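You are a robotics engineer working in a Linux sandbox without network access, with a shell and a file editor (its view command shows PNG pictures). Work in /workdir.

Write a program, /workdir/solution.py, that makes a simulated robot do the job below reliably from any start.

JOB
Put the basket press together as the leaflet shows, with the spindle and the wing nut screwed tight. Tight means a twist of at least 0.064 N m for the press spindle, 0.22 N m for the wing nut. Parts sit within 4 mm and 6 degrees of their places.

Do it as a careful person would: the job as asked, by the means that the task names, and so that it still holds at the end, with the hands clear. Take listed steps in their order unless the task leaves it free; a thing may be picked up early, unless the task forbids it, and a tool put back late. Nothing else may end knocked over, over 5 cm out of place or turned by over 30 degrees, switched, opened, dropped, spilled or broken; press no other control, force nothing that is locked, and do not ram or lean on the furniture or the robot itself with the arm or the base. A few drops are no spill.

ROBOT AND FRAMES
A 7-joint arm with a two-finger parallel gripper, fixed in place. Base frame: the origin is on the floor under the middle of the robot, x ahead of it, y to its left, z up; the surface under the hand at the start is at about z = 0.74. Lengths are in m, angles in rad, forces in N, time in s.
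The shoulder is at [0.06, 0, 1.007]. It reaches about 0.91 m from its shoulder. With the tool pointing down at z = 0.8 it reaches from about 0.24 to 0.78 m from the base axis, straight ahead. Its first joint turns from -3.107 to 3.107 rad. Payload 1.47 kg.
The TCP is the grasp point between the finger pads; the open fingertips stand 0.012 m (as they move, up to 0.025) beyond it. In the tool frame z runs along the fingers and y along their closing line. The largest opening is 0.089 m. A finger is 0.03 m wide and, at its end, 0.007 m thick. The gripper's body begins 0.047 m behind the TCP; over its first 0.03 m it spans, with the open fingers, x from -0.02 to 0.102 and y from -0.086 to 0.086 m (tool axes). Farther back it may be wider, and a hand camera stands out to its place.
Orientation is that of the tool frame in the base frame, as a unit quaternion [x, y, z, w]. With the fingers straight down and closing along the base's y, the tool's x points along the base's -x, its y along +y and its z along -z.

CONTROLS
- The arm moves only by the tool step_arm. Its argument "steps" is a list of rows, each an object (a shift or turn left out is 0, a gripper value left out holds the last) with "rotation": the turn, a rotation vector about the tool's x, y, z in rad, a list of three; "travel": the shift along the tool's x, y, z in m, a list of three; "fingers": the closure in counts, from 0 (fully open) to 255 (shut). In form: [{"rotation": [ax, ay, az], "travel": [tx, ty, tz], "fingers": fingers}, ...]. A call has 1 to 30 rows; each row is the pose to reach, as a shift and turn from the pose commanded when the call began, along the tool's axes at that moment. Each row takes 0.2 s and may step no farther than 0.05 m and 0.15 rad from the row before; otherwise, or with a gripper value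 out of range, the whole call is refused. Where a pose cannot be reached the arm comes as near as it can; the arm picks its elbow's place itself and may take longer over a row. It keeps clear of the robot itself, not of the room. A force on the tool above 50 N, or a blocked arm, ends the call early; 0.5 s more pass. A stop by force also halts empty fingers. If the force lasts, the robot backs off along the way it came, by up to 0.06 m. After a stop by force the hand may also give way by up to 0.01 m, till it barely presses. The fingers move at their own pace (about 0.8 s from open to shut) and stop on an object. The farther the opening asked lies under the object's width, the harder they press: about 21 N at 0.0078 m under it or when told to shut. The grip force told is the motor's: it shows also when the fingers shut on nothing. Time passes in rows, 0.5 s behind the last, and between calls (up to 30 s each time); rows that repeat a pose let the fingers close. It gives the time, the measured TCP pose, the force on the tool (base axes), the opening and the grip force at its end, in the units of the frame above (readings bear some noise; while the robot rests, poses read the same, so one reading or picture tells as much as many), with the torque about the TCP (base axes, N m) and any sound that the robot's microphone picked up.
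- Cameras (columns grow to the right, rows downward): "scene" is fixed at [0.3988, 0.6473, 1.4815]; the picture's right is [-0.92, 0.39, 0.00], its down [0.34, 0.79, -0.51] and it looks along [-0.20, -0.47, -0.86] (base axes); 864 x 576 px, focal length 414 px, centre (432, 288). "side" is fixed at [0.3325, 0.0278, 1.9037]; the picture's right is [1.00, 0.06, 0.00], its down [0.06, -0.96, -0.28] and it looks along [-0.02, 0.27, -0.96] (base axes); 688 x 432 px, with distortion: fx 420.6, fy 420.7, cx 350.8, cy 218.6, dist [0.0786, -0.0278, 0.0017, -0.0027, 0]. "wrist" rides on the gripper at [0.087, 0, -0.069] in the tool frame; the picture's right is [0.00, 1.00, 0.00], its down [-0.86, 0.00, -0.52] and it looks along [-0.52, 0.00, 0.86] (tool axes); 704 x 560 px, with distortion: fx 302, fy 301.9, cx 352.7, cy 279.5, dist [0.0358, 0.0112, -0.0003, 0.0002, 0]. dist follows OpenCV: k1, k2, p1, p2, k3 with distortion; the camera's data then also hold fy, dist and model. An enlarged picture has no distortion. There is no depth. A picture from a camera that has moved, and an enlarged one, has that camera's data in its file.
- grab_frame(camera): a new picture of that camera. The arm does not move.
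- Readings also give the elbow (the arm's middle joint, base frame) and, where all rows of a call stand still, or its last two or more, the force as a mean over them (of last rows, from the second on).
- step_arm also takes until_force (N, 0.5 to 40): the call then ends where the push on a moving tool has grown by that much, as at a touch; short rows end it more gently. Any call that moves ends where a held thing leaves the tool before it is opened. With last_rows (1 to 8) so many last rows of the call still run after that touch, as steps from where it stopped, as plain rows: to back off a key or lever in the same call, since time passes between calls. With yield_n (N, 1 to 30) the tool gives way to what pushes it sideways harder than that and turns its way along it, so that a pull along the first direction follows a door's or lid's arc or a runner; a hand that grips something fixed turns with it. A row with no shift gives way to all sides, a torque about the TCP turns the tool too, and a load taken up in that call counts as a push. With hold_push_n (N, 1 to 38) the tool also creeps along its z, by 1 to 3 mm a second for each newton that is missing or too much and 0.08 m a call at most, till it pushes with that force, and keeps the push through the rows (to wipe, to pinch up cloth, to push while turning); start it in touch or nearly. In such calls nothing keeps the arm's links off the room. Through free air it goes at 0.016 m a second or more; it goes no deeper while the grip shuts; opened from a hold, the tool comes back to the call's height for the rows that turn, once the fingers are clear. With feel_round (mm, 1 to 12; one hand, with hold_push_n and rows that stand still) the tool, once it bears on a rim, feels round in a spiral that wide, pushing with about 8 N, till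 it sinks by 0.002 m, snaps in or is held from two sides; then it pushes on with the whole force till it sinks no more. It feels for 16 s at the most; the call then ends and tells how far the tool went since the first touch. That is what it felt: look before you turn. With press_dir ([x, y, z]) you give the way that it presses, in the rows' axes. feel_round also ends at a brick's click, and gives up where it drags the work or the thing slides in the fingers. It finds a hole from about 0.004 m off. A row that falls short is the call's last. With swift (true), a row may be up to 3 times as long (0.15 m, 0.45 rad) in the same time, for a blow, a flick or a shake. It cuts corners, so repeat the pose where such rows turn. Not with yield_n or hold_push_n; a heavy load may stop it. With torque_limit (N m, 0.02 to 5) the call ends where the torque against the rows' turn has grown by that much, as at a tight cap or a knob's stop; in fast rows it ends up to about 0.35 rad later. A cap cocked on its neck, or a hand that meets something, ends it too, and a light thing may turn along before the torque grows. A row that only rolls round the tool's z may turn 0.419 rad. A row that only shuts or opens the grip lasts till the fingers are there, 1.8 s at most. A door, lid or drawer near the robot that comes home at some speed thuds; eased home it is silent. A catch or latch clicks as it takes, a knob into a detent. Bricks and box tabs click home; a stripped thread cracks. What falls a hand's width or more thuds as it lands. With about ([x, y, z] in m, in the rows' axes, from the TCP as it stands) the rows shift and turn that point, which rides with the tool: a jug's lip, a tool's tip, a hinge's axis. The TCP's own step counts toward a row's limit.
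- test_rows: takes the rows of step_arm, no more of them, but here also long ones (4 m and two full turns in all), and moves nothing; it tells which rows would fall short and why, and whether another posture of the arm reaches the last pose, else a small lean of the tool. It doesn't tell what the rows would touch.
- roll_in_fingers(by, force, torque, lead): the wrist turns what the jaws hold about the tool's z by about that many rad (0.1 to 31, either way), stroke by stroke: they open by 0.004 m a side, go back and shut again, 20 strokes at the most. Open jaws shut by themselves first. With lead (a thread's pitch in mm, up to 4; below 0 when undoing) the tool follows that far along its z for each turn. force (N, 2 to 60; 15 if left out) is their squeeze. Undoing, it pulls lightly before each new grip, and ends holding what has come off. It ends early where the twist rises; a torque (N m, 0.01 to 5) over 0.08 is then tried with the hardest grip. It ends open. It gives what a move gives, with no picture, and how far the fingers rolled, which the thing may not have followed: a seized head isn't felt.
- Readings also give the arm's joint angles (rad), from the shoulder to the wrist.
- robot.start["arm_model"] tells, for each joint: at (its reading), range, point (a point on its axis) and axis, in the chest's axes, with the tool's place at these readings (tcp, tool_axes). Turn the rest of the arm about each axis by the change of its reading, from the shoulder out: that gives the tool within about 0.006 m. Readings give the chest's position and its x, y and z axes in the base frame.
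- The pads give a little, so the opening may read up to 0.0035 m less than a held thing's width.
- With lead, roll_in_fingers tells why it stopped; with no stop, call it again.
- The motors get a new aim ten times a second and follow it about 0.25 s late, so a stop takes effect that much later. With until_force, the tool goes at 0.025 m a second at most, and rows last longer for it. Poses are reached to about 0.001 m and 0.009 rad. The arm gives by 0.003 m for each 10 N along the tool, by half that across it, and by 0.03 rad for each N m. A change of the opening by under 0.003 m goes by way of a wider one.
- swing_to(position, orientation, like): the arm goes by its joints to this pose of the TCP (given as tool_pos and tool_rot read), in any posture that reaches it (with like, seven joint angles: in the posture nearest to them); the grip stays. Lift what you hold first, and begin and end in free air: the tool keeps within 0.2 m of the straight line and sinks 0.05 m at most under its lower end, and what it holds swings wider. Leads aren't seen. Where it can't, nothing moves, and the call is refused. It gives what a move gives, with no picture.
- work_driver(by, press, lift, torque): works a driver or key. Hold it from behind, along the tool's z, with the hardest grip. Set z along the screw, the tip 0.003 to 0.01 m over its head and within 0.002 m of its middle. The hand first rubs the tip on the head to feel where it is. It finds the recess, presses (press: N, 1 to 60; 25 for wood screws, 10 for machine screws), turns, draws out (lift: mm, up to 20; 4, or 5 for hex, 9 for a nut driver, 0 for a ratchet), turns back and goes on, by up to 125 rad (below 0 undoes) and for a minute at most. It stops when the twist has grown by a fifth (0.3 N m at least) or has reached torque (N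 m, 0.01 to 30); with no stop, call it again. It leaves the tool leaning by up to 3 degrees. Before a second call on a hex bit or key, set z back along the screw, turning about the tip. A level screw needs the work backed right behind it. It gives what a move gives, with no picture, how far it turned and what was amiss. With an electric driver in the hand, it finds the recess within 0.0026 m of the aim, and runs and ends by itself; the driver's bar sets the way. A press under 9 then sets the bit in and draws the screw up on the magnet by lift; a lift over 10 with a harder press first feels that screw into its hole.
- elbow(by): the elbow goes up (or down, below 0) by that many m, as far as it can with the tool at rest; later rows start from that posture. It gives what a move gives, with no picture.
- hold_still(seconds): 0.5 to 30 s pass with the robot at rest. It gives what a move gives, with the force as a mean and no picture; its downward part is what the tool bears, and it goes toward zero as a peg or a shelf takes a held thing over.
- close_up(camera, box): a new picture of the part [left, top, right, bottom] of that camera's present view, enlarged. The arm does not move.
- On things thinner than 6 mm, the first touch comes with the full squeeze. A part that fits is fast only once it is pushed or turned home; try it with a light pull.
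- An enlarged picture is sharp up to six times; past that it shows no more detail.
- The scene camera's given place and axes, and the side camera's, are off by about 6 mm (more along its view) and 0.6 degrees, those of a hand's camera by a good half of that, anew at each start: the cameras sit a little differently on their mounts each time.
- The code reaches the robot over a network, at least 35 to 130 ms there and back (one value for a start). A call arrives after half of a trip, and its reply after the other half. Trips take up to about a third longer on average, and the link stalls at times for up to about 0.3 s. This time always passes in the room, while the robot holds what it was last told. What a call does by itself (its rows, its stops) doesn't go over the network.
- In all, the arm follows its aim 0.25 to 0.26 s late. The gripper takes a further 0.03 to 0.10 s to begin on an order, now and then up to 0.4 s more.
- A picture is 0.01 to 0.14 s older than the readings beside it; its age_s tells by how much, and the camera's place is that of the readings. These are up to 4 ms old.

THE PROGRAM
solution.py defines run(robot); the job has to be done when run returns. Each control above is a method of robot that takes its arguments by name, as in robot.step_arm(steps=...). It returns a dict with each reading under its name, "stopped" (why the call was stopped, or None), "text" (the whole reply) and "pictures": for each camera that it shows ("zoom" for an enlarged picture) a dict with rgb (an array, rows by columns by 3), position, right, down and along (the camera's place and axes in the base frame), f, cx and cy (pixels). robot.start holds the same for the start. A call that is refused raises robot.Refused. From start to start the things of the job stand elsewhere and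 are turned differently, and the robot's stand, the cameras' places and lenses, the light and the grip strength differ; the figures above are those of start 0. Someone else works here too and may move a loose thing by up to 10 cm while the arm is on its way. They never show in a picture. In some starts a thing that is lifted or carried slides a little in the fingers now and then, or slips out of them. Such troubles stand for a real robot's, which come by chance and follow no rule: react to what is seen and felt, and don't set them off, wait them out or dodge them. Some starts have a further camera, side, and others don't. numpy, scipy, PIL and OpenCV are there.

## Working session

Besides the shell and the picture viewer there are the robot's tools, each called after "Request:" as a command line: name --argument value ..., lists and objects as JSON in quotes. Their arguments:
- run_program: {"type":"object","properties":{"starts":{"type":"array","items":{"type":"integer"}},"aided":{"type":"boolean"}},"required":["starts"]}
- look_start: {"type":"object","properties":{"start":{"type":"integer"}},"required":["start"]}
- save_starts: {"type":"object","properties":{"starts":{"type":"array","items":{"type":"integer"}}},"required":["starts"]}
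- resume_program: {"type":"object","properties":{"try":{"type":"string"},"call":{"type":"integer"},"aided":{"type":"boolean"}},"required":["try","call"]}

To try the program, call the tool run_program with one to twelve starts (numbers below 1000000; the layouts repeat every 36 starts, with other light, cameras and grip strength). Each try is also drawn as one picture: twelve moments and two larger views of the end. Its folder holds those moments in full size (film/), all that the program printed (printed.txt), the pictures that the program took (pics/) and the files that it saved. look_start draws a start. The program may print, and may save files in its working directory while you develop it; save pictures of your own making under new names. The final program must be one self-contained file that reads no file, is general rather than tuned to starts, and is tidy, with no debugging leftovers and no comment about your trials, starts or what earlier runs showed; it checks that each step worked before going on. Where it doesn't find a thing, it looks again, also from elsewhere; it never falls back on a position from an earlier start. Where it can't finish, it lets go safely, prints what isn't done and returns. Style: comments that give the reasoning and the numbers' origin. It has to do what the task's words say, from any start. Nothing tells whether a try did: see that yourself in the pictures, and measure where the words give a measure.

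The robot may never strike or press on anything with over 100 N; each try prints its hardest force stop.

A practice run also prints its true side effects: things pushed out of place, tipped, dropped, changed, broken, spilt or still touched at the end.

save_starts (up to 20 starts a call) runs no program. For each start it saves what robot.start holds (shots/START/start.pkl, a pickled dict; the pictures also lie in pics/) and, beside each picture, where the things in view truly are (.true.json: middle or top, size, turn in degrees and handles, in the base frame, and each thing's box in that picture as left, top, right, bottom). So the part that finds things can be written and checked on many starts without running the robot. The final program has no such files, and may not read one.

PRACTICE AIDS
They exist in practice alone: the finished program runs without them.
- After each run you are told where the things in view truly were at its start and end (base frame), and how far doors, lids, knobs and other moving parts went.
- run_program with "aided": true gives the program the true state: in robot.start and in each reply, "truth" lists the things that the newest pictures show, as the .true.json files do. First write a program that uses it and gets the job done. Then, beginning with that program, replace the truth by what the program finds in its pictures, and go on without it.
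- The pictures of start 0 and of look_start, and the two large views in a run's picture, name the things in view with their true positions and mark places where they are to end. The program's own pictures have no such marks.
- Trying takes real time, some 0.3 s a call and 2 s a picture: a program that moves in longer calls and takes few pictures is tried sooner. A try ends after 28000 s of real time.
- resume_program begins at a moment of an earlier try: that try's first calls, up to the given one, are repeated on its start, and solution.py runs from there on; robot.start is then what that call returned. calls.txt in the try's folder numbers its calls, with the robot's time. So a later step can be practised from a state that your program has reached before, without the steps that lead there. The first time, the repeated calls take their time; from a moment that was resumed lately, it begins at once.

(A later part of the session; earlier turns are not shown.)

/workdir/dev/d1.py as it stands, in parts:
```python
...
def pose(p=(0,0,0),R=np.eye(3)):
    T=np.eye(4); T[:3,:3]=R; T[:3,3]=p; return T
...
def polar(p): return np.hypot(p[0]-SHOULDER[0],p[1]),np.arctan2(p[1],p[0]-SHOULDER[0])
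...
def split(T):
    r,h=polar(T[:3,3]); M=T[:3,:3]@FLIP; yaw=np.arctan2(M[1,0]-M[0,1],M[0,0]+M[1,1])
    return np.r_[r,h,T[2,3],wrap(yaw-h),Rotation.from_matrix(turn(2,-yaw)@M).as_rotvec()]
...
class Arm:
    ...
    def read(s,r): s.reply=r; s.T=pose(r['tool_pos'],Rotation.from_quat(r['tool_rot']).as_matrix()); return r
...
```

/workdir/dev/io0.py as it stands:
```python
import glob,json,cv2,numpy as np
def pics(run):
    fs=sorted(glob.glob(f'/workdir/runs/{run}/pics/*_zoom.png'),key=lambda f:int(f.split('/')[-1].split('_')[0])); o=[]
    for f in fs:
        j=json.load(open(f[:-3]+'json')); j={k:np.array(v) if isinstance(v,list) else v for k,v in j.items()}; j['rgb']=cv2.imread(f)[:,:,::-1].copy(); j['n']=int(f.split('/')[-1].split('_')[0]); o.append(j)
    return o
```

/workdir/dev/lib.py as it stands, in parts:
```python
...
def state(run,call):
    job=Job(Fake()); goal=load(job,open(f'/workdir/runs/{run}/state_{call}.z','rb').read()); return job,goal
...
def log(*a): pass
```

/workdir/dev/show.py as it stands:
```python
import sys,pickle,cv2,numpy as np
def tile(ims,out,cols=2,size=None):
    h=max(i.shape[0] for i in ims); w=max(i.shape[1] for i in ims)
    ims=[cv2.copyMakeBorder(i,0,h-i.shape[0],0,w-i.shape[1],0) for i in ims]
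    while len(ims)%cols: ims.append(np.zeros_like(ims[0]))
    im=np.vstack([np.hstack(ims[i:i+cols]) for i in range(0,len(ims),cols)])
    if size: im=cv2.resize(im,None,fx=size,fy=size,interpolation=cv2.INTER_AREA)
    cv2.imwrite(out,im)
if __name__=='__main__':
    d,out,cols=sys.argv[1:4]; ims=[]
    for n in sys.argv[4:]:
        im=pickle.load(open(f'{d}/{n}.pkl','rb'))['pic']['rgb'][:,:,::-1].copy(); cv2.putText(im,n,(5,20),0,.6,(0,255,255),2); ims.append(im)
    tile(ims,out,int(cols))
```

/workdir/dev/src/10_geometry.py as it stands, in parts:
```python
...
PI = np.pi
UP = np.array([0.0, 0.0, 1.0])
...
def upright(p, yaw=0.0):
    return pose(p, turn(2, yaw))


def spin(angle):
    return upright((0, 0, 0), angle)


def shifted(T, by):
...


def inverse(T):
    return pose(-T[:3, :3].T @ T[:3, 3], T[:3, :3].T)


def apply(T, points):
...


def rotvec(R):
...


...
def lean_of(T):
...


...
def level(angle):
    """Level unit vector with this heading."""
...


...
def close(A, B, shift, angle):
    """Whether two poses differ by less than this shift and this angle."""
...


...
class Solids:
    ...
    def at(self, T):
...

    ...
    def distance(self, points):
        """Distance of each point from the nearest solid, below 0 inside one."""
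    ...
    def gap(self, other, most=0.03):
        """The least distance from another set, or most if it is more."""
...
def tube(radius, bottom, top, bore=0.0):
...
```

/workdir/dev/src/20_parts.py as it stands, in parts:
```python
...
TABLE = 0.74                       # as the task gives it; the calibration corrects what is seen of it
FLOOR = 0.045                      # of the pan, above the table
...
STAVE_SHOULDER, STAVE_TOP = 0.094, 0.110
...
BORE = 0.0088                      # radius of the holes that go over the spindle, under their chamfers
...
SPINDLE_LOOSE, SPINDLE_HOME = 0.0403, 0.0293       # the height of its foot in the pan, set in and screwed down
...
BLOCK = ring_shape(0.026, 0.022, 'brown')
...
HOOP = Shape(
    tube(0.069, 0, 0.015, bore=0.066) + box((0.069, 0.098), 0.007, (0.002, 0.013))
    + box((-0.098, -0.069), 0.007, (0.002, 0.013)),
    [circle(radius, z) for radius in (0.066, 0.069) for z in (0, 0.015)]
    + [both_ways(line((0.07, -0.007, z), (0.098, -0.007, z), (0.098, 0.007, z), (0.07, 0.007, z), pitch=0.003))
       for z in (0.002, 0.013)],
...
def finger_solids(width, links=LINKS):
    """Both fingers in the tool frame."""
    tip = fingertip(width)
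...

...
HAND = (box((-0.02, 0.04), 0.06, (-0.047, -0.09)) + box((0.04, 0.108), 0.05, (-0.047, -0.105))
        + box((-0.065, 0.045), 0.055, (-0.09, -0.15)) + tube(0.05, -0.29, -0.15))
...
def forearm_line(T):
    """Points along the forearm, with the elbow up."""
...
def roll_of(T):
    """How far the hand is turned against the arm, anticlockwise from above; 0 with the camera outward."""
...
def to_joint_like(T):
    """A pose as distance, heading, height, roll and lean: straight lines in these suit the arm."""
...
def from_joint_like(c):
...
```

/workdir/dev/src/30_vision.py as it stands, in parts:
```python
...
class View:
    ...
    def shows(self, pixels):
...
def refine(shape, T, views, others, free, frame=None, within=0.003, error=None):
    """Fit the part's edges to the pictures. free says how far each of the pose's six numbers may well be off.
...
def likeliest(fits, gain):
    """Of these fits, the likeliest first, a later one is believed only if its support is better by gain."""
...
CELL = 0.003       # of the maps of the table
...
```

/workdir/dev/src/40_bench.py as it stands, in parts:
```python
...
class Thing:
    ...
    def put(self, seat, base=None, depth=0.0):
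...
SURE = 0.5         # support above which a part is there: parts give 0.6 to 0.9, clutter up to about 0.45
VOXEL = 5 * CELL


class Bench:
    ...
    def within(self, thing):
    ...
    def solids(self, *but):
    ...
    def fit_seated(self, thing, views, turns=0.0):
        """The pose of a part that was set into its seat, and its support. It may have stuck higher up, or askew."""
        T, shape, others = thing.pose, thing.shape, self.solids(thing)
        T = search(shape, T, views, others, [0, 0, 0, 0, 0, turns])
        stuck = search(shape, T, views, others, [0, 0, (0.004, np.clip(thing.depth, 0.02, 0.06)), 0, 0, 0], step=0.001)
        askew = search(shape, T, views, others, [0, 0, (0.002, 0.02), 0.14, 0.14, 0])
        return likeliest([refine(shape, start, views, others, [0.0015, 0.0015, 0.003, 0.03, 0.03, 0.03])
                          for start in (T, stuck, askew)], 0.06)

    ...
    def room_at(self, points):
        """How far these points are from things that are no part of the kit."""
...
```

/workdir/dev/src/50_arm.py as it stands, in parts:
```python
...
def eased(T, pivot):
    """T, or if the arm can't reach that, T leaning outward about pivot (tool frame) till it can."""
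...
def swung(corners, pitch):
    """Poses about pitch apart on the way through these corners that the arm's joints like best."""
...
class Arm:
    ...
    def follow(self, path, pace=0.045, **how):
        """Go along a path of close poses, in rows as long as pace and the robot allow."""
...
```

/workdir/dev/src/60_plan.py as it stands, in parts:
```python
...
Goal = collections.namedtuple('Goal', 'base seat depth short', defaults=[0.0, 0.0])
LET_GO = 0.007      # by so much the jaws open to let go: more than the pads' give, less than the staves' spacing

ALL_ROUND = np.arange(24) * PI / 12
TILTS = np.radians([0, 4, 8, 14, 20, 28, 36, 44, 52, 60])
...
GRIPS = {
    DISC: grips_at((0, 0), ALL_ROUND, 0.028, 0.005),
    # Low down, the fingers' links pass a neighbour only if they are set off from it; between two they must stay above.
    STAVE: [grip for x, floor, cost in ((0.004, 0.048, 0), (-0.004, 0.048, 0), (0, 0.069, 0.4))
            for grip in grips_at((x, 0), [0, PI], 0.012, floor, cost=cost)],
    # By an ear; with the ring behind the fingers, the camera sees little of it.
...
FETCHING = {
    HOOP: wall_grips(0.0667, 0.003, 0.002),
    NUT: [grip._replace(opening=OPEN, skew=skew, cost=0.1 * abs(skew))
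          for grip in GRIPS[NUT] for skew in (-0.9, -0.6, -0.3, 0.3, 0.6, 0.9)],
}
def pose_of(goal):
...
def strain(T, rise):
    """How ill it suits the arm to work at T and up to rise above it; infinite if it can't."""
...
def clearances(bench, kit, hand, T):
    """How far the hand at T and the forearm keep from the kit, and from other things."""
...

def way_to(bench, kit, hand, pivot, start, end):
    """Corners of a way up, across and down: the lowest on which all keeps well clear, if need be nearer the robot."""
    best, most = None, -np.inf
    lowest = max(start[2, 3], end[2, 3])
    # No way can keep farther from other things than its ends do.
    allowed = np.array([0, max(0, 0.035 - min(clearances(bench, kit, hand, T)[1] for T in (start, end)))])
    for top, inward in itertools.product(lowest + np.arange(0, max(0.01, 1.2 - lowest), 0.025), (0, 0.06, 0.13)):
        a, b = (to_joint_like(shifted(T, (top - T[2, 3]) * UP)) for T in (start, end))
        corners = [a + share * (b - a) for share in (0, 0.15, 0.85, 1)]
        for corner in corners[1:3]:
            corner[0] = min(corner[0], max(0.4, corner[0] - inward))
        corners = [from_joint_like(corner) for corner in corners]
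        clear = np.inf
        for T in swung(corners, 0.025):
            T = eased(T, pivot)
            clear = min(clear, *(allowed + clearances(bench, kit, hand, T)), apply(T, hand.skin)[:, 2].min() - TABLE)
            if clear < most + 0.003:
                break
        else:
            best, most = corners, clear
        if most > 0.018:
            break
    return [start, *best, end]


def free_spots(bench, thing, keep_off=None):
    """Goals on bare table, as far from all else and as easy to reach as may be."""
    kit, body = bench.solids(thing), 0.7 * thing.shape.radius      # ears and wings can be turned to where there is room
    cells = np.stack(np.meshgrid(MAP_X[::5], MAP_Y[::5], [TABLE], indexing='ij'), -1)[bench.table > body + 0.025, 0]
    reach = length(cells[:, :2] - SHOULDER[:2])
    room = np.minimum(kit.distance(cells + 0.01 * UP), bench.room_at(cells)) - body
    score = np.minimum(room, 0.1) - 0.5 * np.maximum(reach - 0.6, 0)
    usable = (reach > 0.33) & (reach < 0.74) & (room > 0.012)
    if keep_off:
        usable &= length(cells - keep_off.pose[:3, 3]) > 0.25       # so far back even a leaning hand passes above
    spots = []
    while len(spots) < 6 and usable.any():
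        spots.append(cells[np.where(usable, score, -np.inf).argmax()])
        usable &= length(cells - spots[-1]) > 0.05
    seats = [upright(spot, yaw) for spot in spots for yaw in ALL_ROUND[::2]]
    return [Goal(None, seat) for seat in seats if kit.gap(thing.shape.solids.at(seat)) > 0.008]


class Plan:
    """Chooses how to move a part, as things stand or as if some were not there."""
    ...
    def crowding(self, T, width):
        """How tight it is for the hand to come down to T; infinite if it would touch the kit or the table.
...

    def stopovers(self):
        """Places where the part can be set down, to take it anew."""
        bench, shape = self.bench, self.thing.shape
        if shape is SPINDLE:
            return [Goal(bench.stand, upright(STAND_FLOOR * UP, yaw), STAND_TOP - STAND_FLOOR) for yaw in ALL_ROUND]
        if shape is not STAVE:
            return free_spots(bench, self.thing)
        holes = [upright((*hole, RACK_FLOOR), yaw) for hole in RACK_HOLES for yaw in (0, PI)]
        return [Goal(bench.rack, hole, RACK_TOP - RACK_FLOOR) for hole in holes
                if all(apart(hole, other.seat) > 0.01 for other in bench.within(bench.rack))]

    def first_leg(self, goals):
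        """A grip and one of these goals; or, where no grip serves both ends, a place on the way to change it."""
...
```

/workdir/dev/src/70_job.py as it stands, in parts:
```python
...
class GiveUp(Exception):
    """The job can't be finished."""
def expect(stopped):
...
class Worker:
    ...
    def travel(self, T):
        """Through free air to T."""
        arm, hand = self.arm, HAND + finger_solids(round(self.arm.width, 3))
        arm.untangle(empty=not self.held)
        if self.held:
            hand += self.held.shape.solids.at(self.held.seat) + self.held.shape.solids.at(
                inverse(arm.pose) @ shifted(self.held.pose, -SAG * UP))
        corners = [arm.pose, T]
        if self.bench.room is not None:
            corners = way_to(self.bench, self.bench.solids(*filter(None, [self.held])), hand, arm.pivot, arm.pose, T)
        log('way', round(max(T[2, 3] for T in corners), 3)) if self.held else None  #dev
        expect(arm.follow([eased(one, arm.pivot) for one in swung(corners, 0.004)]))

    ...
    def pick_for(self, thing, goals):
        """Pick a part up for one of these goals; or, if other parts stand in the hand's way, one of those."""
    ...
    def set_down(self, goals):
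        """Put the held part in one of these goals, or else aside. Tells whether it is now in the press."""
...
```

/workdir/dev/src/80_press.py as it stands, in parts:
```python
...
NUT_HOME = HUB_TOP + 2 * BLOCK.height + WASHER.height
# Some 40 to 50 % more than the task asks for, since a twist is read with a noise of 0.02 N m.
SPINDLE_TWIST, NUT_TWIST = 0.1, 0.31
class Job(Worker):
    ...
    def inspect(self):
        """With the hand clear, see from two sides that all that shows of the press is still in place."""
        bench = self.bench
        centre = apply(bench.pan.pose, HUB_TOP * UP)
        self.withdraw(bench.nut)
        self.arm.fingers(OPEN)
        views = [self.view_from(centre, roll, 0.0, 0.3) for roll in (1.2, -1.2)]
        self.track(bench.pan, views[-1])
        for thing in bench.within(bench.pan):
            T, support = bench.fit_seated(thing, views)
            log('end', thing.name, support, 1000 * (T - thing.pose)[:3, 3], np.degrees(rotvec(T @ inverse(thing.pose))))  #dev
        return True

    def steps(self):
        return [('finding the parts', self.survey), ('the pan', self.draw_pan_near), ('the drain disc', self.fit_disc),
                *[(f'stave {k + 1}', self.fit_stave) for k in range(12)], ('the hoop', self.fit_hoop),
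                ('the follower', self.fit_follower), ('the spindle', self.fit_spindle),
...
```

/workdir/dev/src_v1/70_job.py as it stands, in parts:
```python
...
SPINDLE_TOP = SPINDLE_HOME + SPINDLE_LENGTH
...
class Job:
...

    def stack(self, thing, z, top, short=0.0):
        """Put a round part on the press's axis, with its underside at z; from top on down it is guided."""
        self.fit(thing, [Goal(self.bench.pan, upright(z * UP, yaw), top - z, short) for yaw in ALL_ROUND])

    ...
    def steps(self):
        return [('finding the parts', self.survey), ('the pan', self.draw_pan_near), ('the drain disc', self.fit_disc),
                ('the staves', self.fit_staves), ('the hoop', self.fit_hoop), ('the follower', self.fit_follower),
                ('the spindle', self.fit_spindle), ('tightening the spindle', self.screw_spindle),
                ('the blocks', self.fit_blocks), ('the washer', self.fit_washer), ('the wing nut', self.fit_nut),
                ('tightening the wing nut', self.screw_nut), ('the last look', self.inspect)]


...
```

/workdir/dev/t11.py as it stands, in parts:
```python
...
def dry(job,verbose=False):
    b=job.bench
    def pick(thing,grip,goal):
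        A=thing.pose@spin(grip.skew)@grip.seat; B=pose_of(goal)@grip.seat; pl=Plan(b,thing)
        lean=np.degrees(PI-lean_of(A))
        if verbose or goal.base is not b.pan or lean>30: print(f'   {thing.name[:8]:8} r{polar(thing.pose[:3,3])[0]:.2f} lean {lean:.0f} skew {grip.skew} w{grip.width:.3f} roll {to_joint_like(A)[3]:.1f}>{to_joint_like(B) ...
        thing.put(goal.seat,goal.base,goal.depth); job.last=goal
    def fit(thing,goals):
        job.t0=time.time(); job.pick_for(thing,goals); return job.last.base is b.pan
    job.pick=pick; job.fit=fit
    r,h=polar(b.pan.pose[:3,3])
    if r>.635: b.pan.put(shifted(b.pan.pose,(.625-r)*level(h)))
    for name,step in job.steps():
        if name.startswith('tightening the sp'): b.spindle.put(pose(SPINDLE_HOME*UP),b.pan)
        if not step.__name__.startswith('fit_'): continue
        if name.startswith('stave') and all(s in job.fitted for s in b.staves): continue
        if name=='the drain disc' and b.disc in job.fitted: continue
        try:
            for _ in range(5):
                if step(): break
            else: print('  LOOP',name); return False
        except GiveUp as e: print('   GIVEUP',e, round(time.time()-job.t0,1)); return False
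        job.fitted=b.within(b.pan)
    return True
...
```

```bash
cd /workdir; ls runs/020_start44 | head -50; tail -30 runs/020_start44/log.txt; cat runs/020_start44/printed.txt; grep -h -B6 -A3 -i "left the\|leaves\|has left" runs/0*/log.txt | grep -i "!!\|way\|take" | cut -c1-260 | head -60
```

```text
calls.txt
film.png
log.txt
printed.txt
solution.py
state_107.z
state_111.z
state_126.z
state_130.z
state_144.z
state_148.z
state_163.z
state_167.z
state_18.z
state_182.z
state_186.z
state_201.z
state_205.z
state_219.z
state_223.z
state_238.z
state_242.z
state_257.z
state_261.z
state_276.z
state_280.z
state_294.z
state_298.z
state_315.z
state_319.z
state_33.z
state_331.z
state_342.z
state_351.z
state_37.z
state_52.z
state_56.z
state_71.z
state_75.z
state_89.z
state_93.z
[307 521] way 1.10
[309 525] in hand spindle 0.65 [ 0.5 -0.2 34.8] [-0.111  0.447  0.003] 15.90
[309 525] track pan 0.59 [0.255 0.73 ] 0.00
[309 525] way 1.13
[311 526] in hand spindle 0.67 [ 0.241 -0.037 -0.204] [-0.006  0.084 -0.   ] 15.90
[311 526] track pan 0.60 [ 0.588 -0.835] -0.00
[316 538] lowered True 1.26 [-0.931 -0.014] [0.5, 0.1, -1.7]
[319 540] track pan 0.68 [-0.593 -0.346] -0.00
[319 540] measure spindle 0.82 [0.065 0.065 1.019] [ 0.005  0.14  -0.   ]
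[319 540] == step tightening the spindle q [-0.   0.1  0.   1.7 -0.   1.3  0.1]
[322 543] track pan 0.63 [-0.122  0.376] 0.00
[327 551] gripped 16.10 [-0.049  0.588  0.225] [-1.0, 0.8, -0.2] 24.90
[328 611] rolled -8.90 0]] fingers rolled: 18.326 strokes: 7 None
[331 615] track pan 0.68 [-0.04   0.354] -0.00
[331 615] measure spindle 0.83 [-0.027  0.086  1.281] [0.009 0.179 0.   ]
[331 615] == step tightening the spindle q [ 0.1  0.1 -0.   1.8  0.   1.3  0. ]
[334 618] track pan 0.62 [ 0.121 -0.254] 0.00
[338 625] gripped 16.10 [0.12  0.497 0.098] [-1.1, 0.3, -0.6] 25.10
[339 660] !! roll_in_fingers ['mean force: [0.04, -0.1, -0.3]', 'fingers rolled: 6.702', 'strokes: 5', 'stopped: the twist at the wrist rose to the torque asked for']
[339 660] rolled -3.50 0]] fingers rolled: 6.702 strokes: 5 stopped: the twist at the wrist rose to the torque asked for the twist at the wrist rose to the torque asked for
[342 662] track pan 0.69 [ 0.076 -0.401] 0.00
[342 662] measure spindle 0.82 [-0.007  0.089  0.245] [-0.001  0.189  0.   ]
[342 662] == step the lower block q [ 0.   0.1  0.   1.8 -0.   1.3  0. ]
[342 662] take block [ 0.536 -0.421  0.74 ] pick [ 0.635 -0.724  0.765 -0.062  0.     0.    -0.   ] place [ 0.504  0.026  0.908 -0.087  0.     0.     0.   ] pan
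[345 669] track block 0.91 [-0.055  1.394] 0.00
[349 675] gripped 51.00 [ 0.007 -0.05   0.381] [-0.3, 0.7, -0.6] 24.80
[350 676] way 1.03
[351 679] !! step_arm ['heard: thud', 'stopped in row 13: the held thing left the tool; the commanded pose is now the measured one']
[351 679] MISHAP the lower block stopped in row 13: the held thing left the tool 40.00 [ 0.597 -0.185  1.026] [1.8, 3.9, 1.2]
[351 679] == mishap q [-0.2  0.3 -0.2  1.5  0.1  1.3  0. ]
the lower block: stopped in row 13: the held thing left the tool
Stopped: the block is nowhere to be seen. Not done: the lower block, the upper block, the washer, the wing nut, tightening the wing nut, the last look.
[18 37] take drain disc [0.863 0.076 0.74 ] pick [ 0.801  0.097  0.774 -0.358 -0.    -0.489 -0.   ] place [ 0.538  0.508  0.819  0.016  0.    -0.489 -0.   ] pan
[26 51] way 0.88
[27 53] !! step_arm ['stopped in row 8: the held thing left the tool; the commanded pose is now the measured one']
[33 58] take drain disc [0.867 0.068 0.74 ] pick [ 0.804  0.087  0.774 -0.348 -0.    -0.489  0.   ] place [ 0.538  0.508  0.819  0.016  0.    -0.489 -0.   ] pan
[40 69] way 0.88
[41 71] !! step_arm ['stopped in row 7: the held thing left the tool; the commanded pose is now the measured one']
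[47 76] take drain disc [0.876 0.075 0.74 ] pick [ 0.813  0.095  0.774 -0.357  0.    -0.489  0.   ] place [ 0.538  0.508  0.819  0.016  0.    -0.489 -0.   ] pan
[286 491] take follower [0.732 0.23  0.74 ] pick [ 0.71   0.33   0.818 -0.068  0.     0.    -0.   ] place [ 0.634  0.613  0.887 -0.162  0.     0.     0.   ] pan
[295 505] way 1.01
[296 508] !! step_arm ['heard: thud', 'stopped in row 9: the held thing left the tool; the commanded pose is now the measured one']
[302 512] take follower [0.724 0.235 0.74 ] pick [ 0.705  0.341  0.818 -0.079  0.     0.     0.   ] place [ 0.634  0.613  0.887 -0.162  0.     0.     0.   ] pan
[304 514] take follower [ 0.56  -0.552  0.74 ] pick [ 0.743 -0.834  0.82  -0.213 -0.    -0.14  -0.   ] place [ 0.523 -0.61   0.889  0.085 -0.    -0.14   0.   ] pan
[313 526] way 1.01
[314 528] !! step_arm ['stopped in row 7: the held thing left the tool; the commanded pose is now the measured one']
[359 684] take block [ 0.512 -0.059  0.74 ] pick [ 0.456 -0.131  0.765  0.131  0.     0.     0.   ] place [0.39  0.292 0.908 0.039 0.    0.    0.   ] pan
[367 697] way 1.03
[368 699] !! step_arm ['stopped in row 7: the held thing left the tool; the commanded pose is now the measured one']
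[56 92] take stave [0.307 0.028 0.746] pick [0.248 0.096 0.819 1.451 0.    0.    0.   ] place [ 0.577 -0.412  0.858 -1.214  0.     0.     0.   ] pan
[65 106] way 1.00
[66 111] !! step_arm ['heard: thud', 'stopped in row 21: the held thing left the tool; the commanded pose is now the measured one']
[305 509] take hoop [ 0.528 -0.231  0.888] pick [ 0.561 -0.603  0.912 -1.031 -0.01   0.036  0.   ] place [ 0.561 -0.602  0.906 -1.02   0.     0.    -0.   ] pan
[314 523] !! step_arm ['stopped in row 4: the held thing left the tool; the commanded pose is now the measured one']
[18 34] take drain disc [0.928 0.033 0.74 ] pick [ 0.858  0.041  0.772 -0.303 -0.    -0.908 -0.   ] place [ 0.569  0.354  0.817 -0.122  0.    -0.908  0.   ] pan
[27 49] way 0.87
[28 51] !! step_arm ['stopped in row 8: the held thing left the tool; the commanded pose is now the measured one']
[286 499] take follower [0.788 0.068 0.74 ] pick [ 0.731  0.094  0.819 -0.094  0.    -0.07   0.   ] place [ 0.537  0.525  0.888 -0.127 -0.    -0.07  -0.   ] pan
[295 513] way 1.01
[296 515] !! step_arm ['stopped in row 8: the held thing left the tool; the commanded pose is now the measured one']
[398 764] take washer [0.557 0.023 0.74 ] pick [ 0.498  0.046  0.766 -0.046  0.     0.    -0.   ] place [ 0.538  0.524  0.953 -0.124  0.     0.    -0.   ] pan
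[407 778] way 1.03
[408 780] !! step_arm ['stopped in row 7: the held thing left the tool; the commanded pose is now the measured one']
[342 662] take block [ 0.536 -0.421  0.74 ] pick [ 0.635 -0.724  0.765 -0.062  0.     0.    -0.   ] place [ 0.504  0.026  0.908 -0.087  0.     0.     0.   ] pan
[350 676] way 1.03
[351 679] !! step_arm ['heard: thud', 'stopped in row 13: the held thing left the tool; the commanded pose is now the measured one']
```

```bash
cd /workdir/dev; cp -r src src_v3; python3 - <<'E'
import re
s=open('t11.py').read()
s=s.replace("    for name,step in job.steps():\n","    for name,step in job.steps()[getattr(job,'done',0):]:\n")
open('t11.py','w').write(s)
E
time python3 t11.py 020_start51:360 020_start51:18; cat > /tmp/q.py <<'E'
import sys; sys.path.insert(0,'/workdir/dev')
from lib import *
job,_=state('020_start51',360); b=job.bench
for t in b.things:
    if t.base is None: print(t.name,t.pose[:3,3],np.round(polar(t.pose[:3,3]),3), b.room_at(t.pose[:3,3][None]+0.01*UP))
E
python3 /tmp/q.py; grep -n "take block\|found\|take" ../runs/020_start51/log.txt | grep -v stave | cut -c1-220
```

```text
020_start51:360
   GIVEUP the block stands where the hand can't take it 1.3
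020_start51:18
   GIVEUP the block stands where the hand can't take it 1.3
pan [0.558 0.346 0.74 ] [0.607 0.608] [0.12]
rack [0.259 0.461 0.74 ] [0.502 1.163] [0.12]
stand [0.665 0.079 0.74 ] [0.61 0.13] [0.12]
wing nut [0.535 0.083 0.74 ] [0.482 0.172] [0.12]
washer [0.915 0.147 0.74 ] [0.867 0.17 ] [0.085]
block [0.719 0.47  0.74 ] [0.81  0.619] [0.061]
3:[18 43] take drain disc [0.807 0.025 0.74 ] pick [ 0.746  0.034  0.772 -0.034 -0.    -0.14  -0.   ] place [ 0.605  0.608  0.817 -0.084  0.    -0.14   0.   ] pan
9:[29 61] take drain disc [0.807 0.026 0.74 ] pick [ 0.746  0.034  0.772 -0.034  0.    -0.14   0.   ] place [ 0.605  0.608  0.817 -0.084  0.    -0.14   0.   ] pan
11:[34 67] found drain disc [ 0.747 -0.001  0.74 ]
15:[37 69] take drain disc [ 0.747 -0.001  0.74 ] pick [ 0.687 -0.002  0.77   0.002  0.     0.    -0.   ] place [ 0.606  0.607  0.815 -0.084  0.     0.    -0.   ] pan
145:[267 489] take hoop [0.42  0.605 0.74 ] pick [0.65  0.934 0.767 0.944 0.    0.    0.   ] place [ 0.597  0.751  0.906 -1.537  0.     0.    -0.   ] pan
155:[283 518] take follower [0.762 0.208 0.74 ] pick [ 0.732  0.288  0.819 -0.026  0.    -0.07   0.   ] place [ 0.605  0.607  0.888  0.178  0.    -0.07  -0.   ] pan
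165:[302 548] take spindle [0.665 0.079 0.744] pick [ 0.611  0.13   0.909  0.036  0.     0.    -0.   ] place [ 0.607  0.608  0.945 -0.083  0.     0.     0.   ] pan
188:[344 704] take block [0.613 0.173 0.74 ] pick [ 0.579  0.303  0.765 -0.565  0.     0.     0.   ] place [ 0.607  0.608  0.908 -0.083  0.     0.    -0.   ] pan
real	0m5.388s
user	0m5.325s
sys	0m0.227s
```

View /workdir/runs/020_start51/film.png

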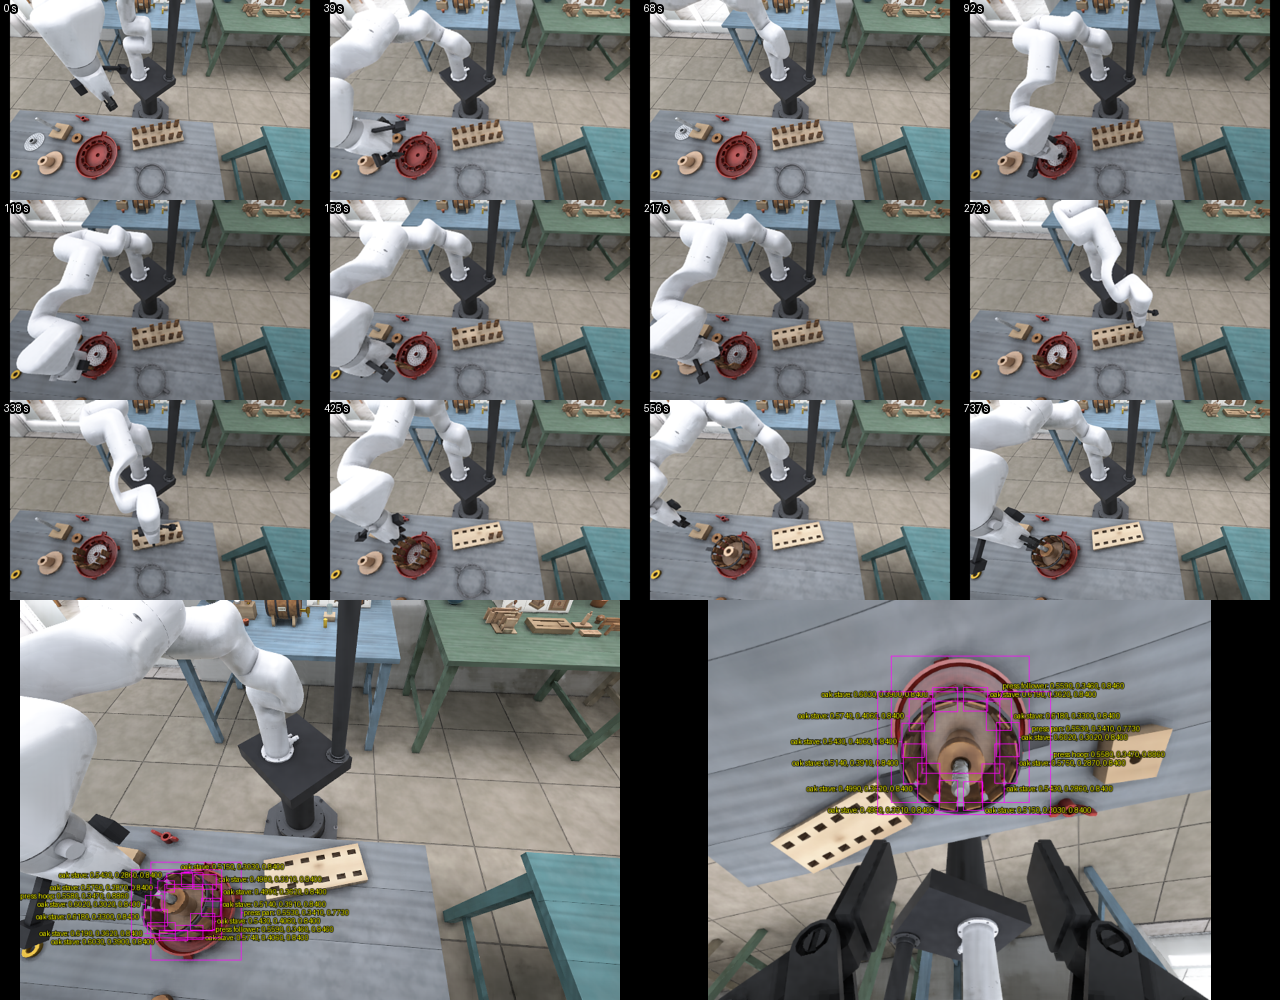

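```bash
cd /workdir; f=$(grep -l "stopped in row 21: the held" runs/0*/log.txt); echo $f; grep -B6 -A14 "stopped in row 21: the held thing left the tool;" $f | cut -c1-240; cat $(dirname $f)/printed.txt | tail; cat > /tmp/q.py <<'E'
import sys; sys.path.insert(0,'/workdir/dev')
from lib import *
job,_=state('020_start51',360); b=job.bench
blk=[t for t in b.blocks if t.base is None][0]
pl=Plan(b,blk); out=[]
for g in GRIPS[BLOCK]:
    T=blk.pose@g.seat
    if strain(T,0)<np.inf:
        hand=HAND+finger_solids(round(g.opening,3))
        out.append((pl.kit.gap(hand.at(T)), pl.kit.distance(forearm_line(T)).min()-0.06, forearm_line(T)[:,2].min()-TABLE-.055, np.degrees(PI-lean_of(T)), roll_of(T)))
print(np.array(sorted(out,key=lambda o:-min(o[:3]))))
E
python3 /tmp/q.py
```

```text
runs/018_start35/log.txt
[56 92] measure stave 0.73 [-0.036  0.094 -0.2  ] [ 0.145 -0.057 -0.084]
[56 92] == step stave 2 q [ 0.1  0.5 -0.7  1.6  0.3  1.2 -1.6]
[56 92] take stave [0.307 0.028 0.746] pick [0.248 0.096 0.819 1.451 0.    0.    0.   ] place [ 0.577 -0.412  0.858 -1.214  0.     0.     0.   ] pan
[59 96] track rack 0.64 [0.629 0.8  ] 0.00
[64 104] gripped 12.40 [-1.579  0.361 -0.038] [0.0, 0.4, -0.3] 24.70
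[65 106] way 1.00
[66 111] !! step_arm ['heard: thud', 'stopped in row 21: the held thing left the tool; the commanded pose is now the measured one']
[66 111] MISHAP stave 2 stopped in row 21: the held thing left the tool 0.00 [ 0.522 -0.121  1.   ] [-0.5, -0.2, -1.3]
[66 111] == mishap q [ 0.   0.  -0.3  1.9  0.   1.2  0.4]
[73 117] found stave [ 0.48  -0.073  0.74 ]
[73 117] == step stave 2 q [ 0.2 -0.7 -0.1  2.3 -0.1  1.   0.1]
[73 117] take stave [ 0.305 -0.063  0.746] pick [ 0.253 -0.238  0.819 -1.355  0.     0.     0.   ] place [ 0.577 -0.412  0.858 -1.214  0.     0.     0.   ] pan
[76 124] track rack 0.70 [-0.784 -0.666] -0.00
[81 132] gripped 12.10 [-0.805  0.66   0.068] [-0.5, 0.2, 0.0] 25.00
[82 134] way 1.00
[84 137] in hand stave 0.83 [-0.215  0.598  0.268] [ 0.227 -0.113  0.014] 12.10
[84 137] track pan 0.84 [-0.241  0.148] -0.00
[87 145] lowered True 0.01 [0.491 0.302] [-2.2, -1.3, 1.1]
[90 148] track pan 0.81 [ 0.008 -0.108] -0.00
[90 148] measure stave 0.69 [ 0.145  0.021 -0.093] [-0.255 -0.082  0.023]
[90 148] == step stave 3 q [-0.4  0.4 -0.   1.6  0.   1.2  1.2]
stave 2: stopped in row 21: the held thing left the tool
the hoop: stopped in row 4: the held thing left the tool
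Stopped: the hoop is nowhere to be seen. Not done: the hoop, the follower, the spindle, tightening the spindle, the lower block, the upper block, the washer, the wing nut, tightening the wing nut, the last look.
[[ 0.003 -0.011  0.149 36.     0.695]
 [ 0.002 -0.013  0.146 36.    -0.624]
 [ 0.006 -0.025  0.114 52.    -0.89 ]
 [ 0.005 -0.027  0.091 60.    -0.891]
 [-0.01  -0.029  0.136 36.    -0.36 ]
 [-0.004 -0.029  0.161 28.    -0.36 ]
 [-0.004 -0.032  0.127 44.     0.696]
 [-0.008 -0.033  0.139 36.     0.431]
 [-0.007 -0.034  0.123 44.    -0.625]
 [-0.005 -0.038  0.163 28.     0.431]
 [-0.024 -0.042  0.11  44.    -0.361]
 [-0.026 -0.044  0.083 60.     0.697]
 [-0.024 -0.045  0.114 44.     0.432]
 [ 0.001 -0.046  0.157 28.    -0.096]
 [-0.017 -0.049  0.105 52.     0.697]
 [-0.018 -0.049  0.131 36.    -0.097]
 [-0.025 -0.05   0.08  60.    -0.626]
 [ 0.001 -0.051  0.158 28.     0.167]
 [-0.039 -0.052  0.089 52.     0.432]
 [-0.036 -0.052  0.1   44.    -0.097]
 [-0.017 -0.056  0.101 52.    -0.626]
 [-0.018 -0.056  0.132 36.     0.167]
 [-0.036 -0.056  0.102 44.     0.168]
 [-0.048 -0.056  0.068 60.     0.433]
 [-0.044 -0.057  0.068 52.    -0.097]
 [-0.039 -0.057  0.084 52.    -0.361]
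 [-0.048 -0.058  0.035 60.    -0.097]
 [-0.043 -0.058  0.062 60.    -0.362]
 [-0.048 -0.059  0.042 60.     0.168]
 [-0.044 -0.059  0.071 52.     0.168]]
```

```bash
cd /workdir; grep -A12 "take stave \[ 0.48" runs/018_start35/log.txt | cut -c1-240; ls runs/018_start35 | head -8; ls runs/018_start35/pics 2>/dev/null | head
```

```text
[263 446] take stave [ 0.48  -0.073  0.74 ] pick [ 0.426 -0.171  0.834  0.014  0.     0.    -0.   ] place [ 0.459 -0.445  0.879  1.442  0.     0.     0.   ] pan
[266 451] track stave 0.76 [0.245 0.086] 0.02
[271 458] gripped 12.10 [1.041 1.464 0.956] [0.1, -0.6, -0.1] 25.30
[272 459] way 1.02
[274 462] in hand stave 0.79 [-0.2  0.4  5.8] [ 0.452  0.013 -0.027] 12.10
[274 462] track pan 0.64 [0.265 0.042] -0.00
[279 472] lowered True -0.24 [1.24  0.653] [-0.9, -0.3, 0.8]
[282 476] track pan 0.71 [ 0.239 -0.1  ] -0.00
[282 476] measure stave 0.68 [-0.008  0.143 -0.274] [0.063 0.183 0.078]
[282 476] == step the hoop q [-0.2 -0.  -0.2  2.1 -0.   1.  -1.4]
[282 476] take hoop [0.618 0.012 0.74 ] pick [0.596 0.156 0.767 1.049 0.    0.    0.   ] place [ 0.561 -0.603  0.906 -1.025  0.     0.     0.   ] pan
[285 480] track hoop 0.72 [ 4.8 -2.8] -0.07
[290 487] gripped 14.20 [0.008 0.573 0.574] [0.1, -0.1, 0.5] 24.80
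calls.txt
film.png
log.txt
printed.txt
solution.py
state_105.z
state_109.z
state_124.z
```

```bash
cd /workdir; ls /tmp/*.pkl 2>/dev/null | head; cat dev/t10.py; ls runs | tr '\n' ' '; du -sh runs; for d in runs/00[3-6]_start1*; do echo $d; ls $d | head -20 | tr '\n' ' '; done
```

```text
/tmp/bench0.pkl
/tmp/bench1.pkl
/tmp/bench10.pkl
/tmp/bench19.pkl
/tmp/bench20.pkl
/tmp/bench27.pkl
/tmp/bench28.pkl
/tmp/bench29.pkl
/tmp/bench31.pkl
/tmp/bench32.pkl
from lib import *
job,_=state('017_start3',18); b=job.bench
P=pics('017_start3') if True else None
ims=[]
for p in P[-6:]:
    v=View(p,.089,job.arm.error)
    # rectified top view at foot height
    g=np.linspace(-.15,.15,500); pts=apply(b.pan.pose,np.stack(np.meshgrid(g,-g,[.008]),-1).reshape(500,500,3))
    im=sample(p['rgb'][:,:,::-1].astype('f4'),v.pixels(pts)).astype('u1')
    for r in (.1,.11,.12): cv2.circle(im,(250,250),int(r/.3*500),(0,255,0),1)
    ims.append(im)
tile(ims,'a.jpg',3,.9)
002_start1 004_start7 005_start23 006_start23 007_start23 007_start59 008_start23 009_start23 010_start23 012_start16 013_start0 013_start1 013_start10 013_start19 013_start20 013_start27 013_start28 013_start29 013_start31 013_start32 013_start35 013_start9 014_start23 015_start23 016_start0 016_start23 016_start27 016_start32 017_start0 017_start1 017_start10 017_start19 017_start20 017_start24 017_start28 017_start29 017_start3 017_start32 018_start1 018_start10 018_start2 018_start28 018_start29 018_start3 018_start31 018_start32 018_start34 018_start35 018_start4 018_start9 019_start9 020_start41 020_start42 020_start43 020_start44 020_start47 020_start48 020_start49 020_start50 020_start51 020_start52 020_start53 020_start54 231M	runs
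runs/00[3-6]_start1*ls: cannot access 'runs/00[3-6]_start1*': No such file or directory
```

```bash
cd /workdir/dev; python3 - <<'E'
def sub(f,a,b):
    s=open('src/'+f).read(); assert s.count(a)==1,(f,a,s.count(a)); open('src/'+f,'w').write(s.replace(a,b))
s=open('src/60_plan.py').read()
i,j=s.index('def way_to('),s.index('def free_spots(')
new='''def way_to(bench, kit, hand, pivot, start, end, laden):
    """Corners of a way up, across and down: the lowest on which all keeps well clear, if need be nearer the robot."""
    # No way can keep farther from other things than its ends do.
    allowed = np.array([0, max(0, 0.035 - min(clearances(bench, kit, hand, T)[1] for T in (start, end)))])

    def clear(T, floor=TABLE):
        T = eased(T, pivot)
        return min(*(allowed + clearances(bench, kit, hand, T)), apply(T, hand.skin)[:, 2].min() - floor)

    best, most, lowest = None, -np.inf, max(start[2, 3], end[2, 3])
    for top, inward in itertools.product(lowest + np.arange(0, max(0.01, 1.2 - lowest), STRIDE), (0, 0.06, 0.13)):
        a, b = (to_joint_like(at_height(T, top)) for T in (start, end))
        corners = [a + share * (b - a) for share in (0, 0.15, 0.85, 1)]
        for corner in corners[1:3]:
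            corner[0] = min(corner[0], max(0.4, corner[0] - inward))
        across, least = swung([from_joint_like(corner) for corner in corners], STRIDE), np.inf
        for T in across:
            least = min(least, clear(T))
            if least < most + 0.003:
                break
        else:
            best, most = across, least
        if most > 0.018:
            break
    if laden:
        # A part that is carried low has not far to fall: climb only for what is in the way, a stride ahead, at 45 degrees.
        heights, top = [start[2, 3]], best[0][2, 3]
        for T in best:
            heights.append(next((z for z in np.arange(heights[-1], top, 0.01)
                                 if clear(at_height(T, z), TABLE + 0.02) > STRIDE), top))
        ahead = np.r_[heights[2:], top]
        best = [at_height(T, (ahead[k:] - STRIDE * np.arange(len(ahead) - k)).max()) for k, T in enumerate(best)]
    return [start, *best, end]


'''
open('src/60_plan.py','w').write(s[:i]+new+s[j:])
sub('60_plan.py',"ALL_ROUND = np","STRIDE = 0.025      # between the poses at which a way is checked\n\nALL_ROUND = np")
sub('10_geometry.py',"def inverse(T):",'''def at_height(T, z):
    return shifted(T, (z - T[2, 3]) * UP)


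def inverse(T):''')
sub('70_job.py',"""            corners = way_to(self.bench, self.bench.solids(*filter(None, [self.held])), hand, arm.pivot, arm.pose, T)
        log('way', round(max(T[2, 3] for T in corners), 3)) if self.held else None  #dev
        expect(arm.follow([eased(one, arm.pivot) for one in swung(corners, 0.004)]))""",
"""            kit = self.bench.solids(*filter(None, [self.held]))
            corners = way_to(self.bench, kit, hand, arm.pivot, arm.pose, T, laden=bool(self.held))
        log('way', *[round(T[2, 3], 2) for T in corners[::3]]) if self.held else None  #dev
        expect(arm.follow([eased(one, arm.pivot) for one in swung(corners, 0.004)], 0.03 if self.held else 0.045))""")
sub('80_press.py',"    def stack(self, thing, z, top, short=0.0):",'''    def clear_behind(self):
        """The arm can't reach over the finished press for a far part, so such parts are fetched while the pan is empty."""
        bench = self.bench
        loose = [bench.hoop, bench.follower, *bench.blocks, bench.washer, bench.nut]
        if self.held:
            return self.set_down([])
        for thing in loose:
            later = Plan(bench, thing, *loose)
            later.kit += PRESS.at(bench.pan.pose)
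            if not later.can_take(Goal(None, thing.pose)):
                with contextlib.suppress(GiveUp):      # if it can't be moved, it may yet be got when its turn comes
                    self.pick_for(thing, [spot for spot in free_spots(bench, thing) if later.can_take(spot)])
                    return False
        return True

    def stack(self, thing, z, top, short=0.0):''')
sub('80_press.py',"# Some 40 to 50 %","""# The room that the press will take up.
PRESS = (tube(0.069, 0, FLOOR + STAVE_TOP) + HOOP.solids.at(upright((FLOOR + STAVE_SHOULDER) * UP, PI / 2))
         + tube(BLOCK.radius, 0, NUT_HOME) + tube(BORE, 0, SPINDLE_TOP))
# Some 40 to 50 %""")
sub('80_press.py',"""('the pan', self.draw_pan_near), ('the drain disc', self.fit_disc),
""","""('the pan', self.draw_pan_near),
                ('fetching far parts', self.clear_behind), ('the drain disc', self.fit_disc),
""")
sub('60_plan.py',"    def stopovers(self):",'''    def can_take(self, place):
        shape = self.thing.shape
        return self.best(place, GRIPS[shape] + FETCHING.get(shape, []), [place])

    def stopovers(self):''')
sub('80_press.py',"""        for thing in bench.within(bench.pan):
            T, support = bench.fit_seated(thing, views)
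            log('end', thing.name, support, 1000 * (T - thing.pose)[:3, 3], np.degrees(rotvec(T @ inverse(thing.pose))))  #dev
        return True
""","""        for thing in bench.within(bench.pan):
            T, support = refine(thing.shape, thing.pose, views, bench.solids(thing), SEATED_PLAY)
            log('end', thing.name, support, 1000 * (T - thing.pose)[:3, 3], np.degrees(rotvec(T @ inverse(thing.pose))))  #dev
            # The disc is hidden by now, and of the others little shows.
            if thing is not bench.disc and (support < 0.4 * SURE or not close(T, thing.pose, 0.004, 0.1)):
                raise GiveUp(f'the {thing.name} seems to have left its place')
        return True
""")
sub('40_bench.py',"""        return likeliest([refine(shape, start, views, others, [0.0015, 0.0015, 0.003, 0.03, 0.03, 0.03])
                          for start in (T, stuck, askew)], 0.06)""","""        return likeliest([refine(shape, start, views, others, SEATED_PLAY) for start in (T, stuck, askew)], 0.06)""")
sub('40_bench.py',"VOXEL = 5 * CELL\n","SEATED_PLAY = [0.0015, 0.0015, 0.003, 0.03, 0.03, 0.03]        # how far a part in its seat may well be off\nVOXEL = 5 * CELL\n")
E
cat > t11.py <<'E'
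from lib import *
import sys,os
def dry(job,verbose=False):
    b=job.bench
    def pick(thing,grip,goal):
        A=thing.pose@spin(grip.skew)@grip.seat; B=pose_of(goal)@grip.seat; pl=Plan(b,thing)
        lean=np.degrees(PI-lean_of(A))
        if verbose or goal.base is not b.pan or lean>30: print(f'   {job.step[:8]:8} {thing.name[:8]:8} r{polar(thing.pose[:3,3])[0]:.2f} lean {lean:.0f} skew {grip.skew} w{grip.width:.3f} roll {to_joint_like(A)[3]:.1f}>{to_joint_like(B)[3]:.1f} crowd {pl.crowding(A,grip.opening):.2f} {pl.crowding(B,grip.width+LET_GO):.2f} {"" if goal.base is b.pan else "FERRY "+str(np.round(polar(pose_of(goal)[:3,3]),2))} t {time.time()-job.t0:.1f}')
        thing.put(goal.seat,goal.base,goal.depth); job.last=goal
    def fit(thing,goals):
        job.t0=time.time(); job.pick_for(thing,goals); return job.last.base is b.pan
    job.pick=pick; job.fit=fit
    r,h=polar(b.pan.pose[:3,3])
    if r>.635: b.pan.put(shifted(b.pan.pose,(.625-r)*level(h)))
    for name,step in job.steps()[getattr(job,'done',0):]:
        job.step=name; job.t0=time.time()
        if name.startswith('tightening the sp'): b.spindle.put(pose(SPINDLE_HOME*UP),b.pan)
        if not step.__name__.startswith(('fit_','clear')): continue
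        if name.startswith('stave') and all(s in job.fitted for s in b.staves): continue
        if name=='the drain disc' and b.disc in job.fitted: continue
        try:
            for _ in range(6):
                if step(): break
            else: print('  LOOP',name); return False
        except GiveUp as e: print('   GIVEUP',e, round(time.time()-job.t0,1)); return False
        if name.startswith('fetch'): print('   fetch check',round(time.time()-job.t0,1))
        job.fitted=b.within(b.pan)
    return True
def first_state(run):
    return min(int(f.split('_')[-1][:-2]) for f in glob.glob(f'/workdir/runs/{run}/state_*.z'))
if __name__=='__main__':
    for a in sys.argv[1:]:
        print(a)
        job=state(*(a.split(':') if ':' in a else (a,first_state(a))))[0]
        if ':' not in a: job.done=0
        dry(job)
E
R="$(cd ../runs; ls -d 020_* 018_* 017_start0 017_start19 017_start20 017_start24)"; echo $R | tr ' ' '\n' | xargs -P2 -n1 sh -c 'OMP_NUM_THREADS=1 python3 t11.py $0 > /tmp/dry_$0.txt 2>&1'; cat /tmp/dry_0*.txt
```

```text
017_start0
   fetch check 0.6
017_start19
   fetch check 0.6
017_start20
   fetching wing nut r0.82 lean 44 skew -0.9 w0.030 roll -0.2>0.0 crowd 0.35 0.00 FERRY [0.56 1.57] t 2.7
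   fetch check 3.5
017_start24
   fetch check 0.3
018_start1
   fetch check 0.4
   the drai drain di r0.84 lean 36 skew 0.0 w0.028 roll 0.2>-0.0 crowd 0.00 0.09  t 0.1
018_start10
   fetch check 0.6
   the hoop hoop     r0.72 lean 0 skew 0.0 w0.005 roll 0.3>0.0 crowd 0.00 0.00 FERRY [0.63 0.37] t 0.5
018_start2
   fetch check 0.3
   the wash washer   r0.85 lean 44 skew 0.0 w0.038 roll -0.1>0.1 crowd 0.00 0.37  t 0.2
018_start28
   fetch check 0.3
   the drai drain di r0.85 lean 44 skew 0.0 w0.028 roll -0.1>0.1 crowd 0.00 0.09  t 0.1
018_start29
   fetch check 0.3
018_start3
   fetch check 0.3
   the drai drain di r0.83 lean 36 skew 0.0 w0.028 roll -0.1>0.1 crowd 0.00 0.09  t 0.1
018_start31
   fetch check 0.3
   the drai drain di r0.87 lean 52 skew 0.0 w0.028 roll -0.0>-0.1 crowd 0.00 0.19  t 0.1
018_start32
   fetching wing nut r0.82 lean 44 skew 0.3 w0.030 roll -0.7>0.0 crowd 0.00 0.00 FERRY [0.58 1.54] t 2.5
   fetch check 2.9
   the drai drain di r0.83 lean 36 skew 0.0 w0.028 roll 0.4>0.1 crowd 0.01 0.09  t 0.1
018_start34
   fetch check 0.4
   the drai drain di r0.85 lean 44 skew 0.0 w0.028 roll -0.0>-0.1 crowd 0.00 0.09  t 0.1
   the wash washer   r0.85 lean 44 skew 0.0 w0.038 roll 0.5>-0.1 crowd 0.77 0.37  t 0.3
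018_start35
   fetch check 0.3
018_start4
   fetch check 0.4
   the drai drain di r0.86 lean 44 skew 0.0 w0.028 roll 0.0>-0.1 crowd 0.00 0.09  t 0.1
018_start9
   fetch check 4.9
   the drai drain di r0.87 lean 52 skew 0.0 w0.028 roll -0.3>-0.1 crowd 0.14 0.19  t 0.2
   the uppe block    r0.86 lean 44 skew 0.0 w0.052 roll -0.1>-0.1 crowd 0.00 0.18  t 0.1
020_start41
   fetch check 0.3
020_start42
   fetch check 0.4
   the drai drain di r0.83 lean 36 skew 0.0 w0.028 roll -0.5>-0.1 crowd 0.00 0.09  t 0.1
020_start43
   fetch check 0.3
   the wash washer   r0.87 lean 52 skew 0.0 w0.038 roll 0.1>-0.1 crowd 0.11 0.38  t 0.1
020_start44
   fetch check 0.5
020_start47
   fetch check 0.4
020_start48
   fetch check 0.7
020_start49
   fetch check 0.6
020_start50
   fetch check 0.4
020_start51
   fetching block    r0.81 lean 28 skew 0.0 w0.052 roll 0.2>-0.0 crowd 0.11 0.00 FERRY [0.7  1.33] t 2.5
   fetch check 5.7
   the wash washer   r0.87 lean 52 skew 0.0 w0.038 roll 0.1>-0.1 crowd 0.00 0.38  t 0.2
020_start52
   fetch check 0.4
020_start53
   fetch check 0.6
   the wash washer   r0.79 lean 36 skew 0.0 w0.038 roll 0.5>0.1 crowd 0.29 0.37  t 0.6
020_start54
   fetch check 0.7
```

```bash
cd /workdir/dev; cat > /tmp/q.py <<'E'
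import sys; sys.path.insert(0,'/workdir/dev')
from t11 import *
job,_=state('018_start9',first_state('018_start9')); b=job.bench
for t in b.things:
    if t.base is None: print(t.name,t.pose[:3,3],np.round(polar(t.pose[:3,3]),3), b.room_at(t.pose[:3,3][None]+0.01*UP))
r,h=polar(b.pan.pose[:3,3])
if r>.635: b.pan.put(shifted(b.pan.pose,(.625-r)*level(h)))
loose = [b.hoop, b.follower, *b.blocks, b.washer, b.nut]
for thing in loose:
    later = Plan(b, thing, *loose); later.kit += PRESS.at(b.pan.pose)
    ok=later.can_take(Goal(None,thing.pose)); print(thing.name,bool(ok))
    if not ok:
        sp=free_spots(b,thing); print(len(sp),sum(bool(later.can_take(s)) for s in sp)); print(Plan(b,thing).first_leg(sp), Plan(b,thing,*loose,b.disc).first_leg(sp))
        print(bool(Plan(b,thing,*loose,b.disc,b.stand).first_leg(sp)),bool(Plan(b,thing,*loose,b.disc,b.rack).first_leg(sp)))
E
python3 /tmp/q.py
```

```text
pan [0.604 0.199 0.74 ] [0.58  0.351] [0.12]
rack [0.306 0.315 0.74 ] [0.4   0.909] [0.12]
follower [ 0.763 -0.008  0.74 ] [ 0.703 -0.012] [0.12]
stand [ 0.705 -0.19   0.74 ] [ 0.672 -0.286] [0.12]
hoop [0.522 0.469 0.74 ] [0.658 0.793] [0.12]
drain disc [0.928 0.033 0.74 ] [0.868 0.038] [0.081]
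wing nut [ 0.541 -0.016  0.74 ] [ 0.482 -0.033] [0.12]
washer [ 0.769 -0.267  0.74 ] [ 0.757 -0.36 ] [0.12]
block [ 0.907 -0.115  0.74 ] [ 0.855 -0.135] [0.12]
block [0.459 0.046 0.74 ] [0.402 0.114] [0.12]
hoop True
follower True
block True
block True
washer False
72 72
None None
True False
wing nut True
```

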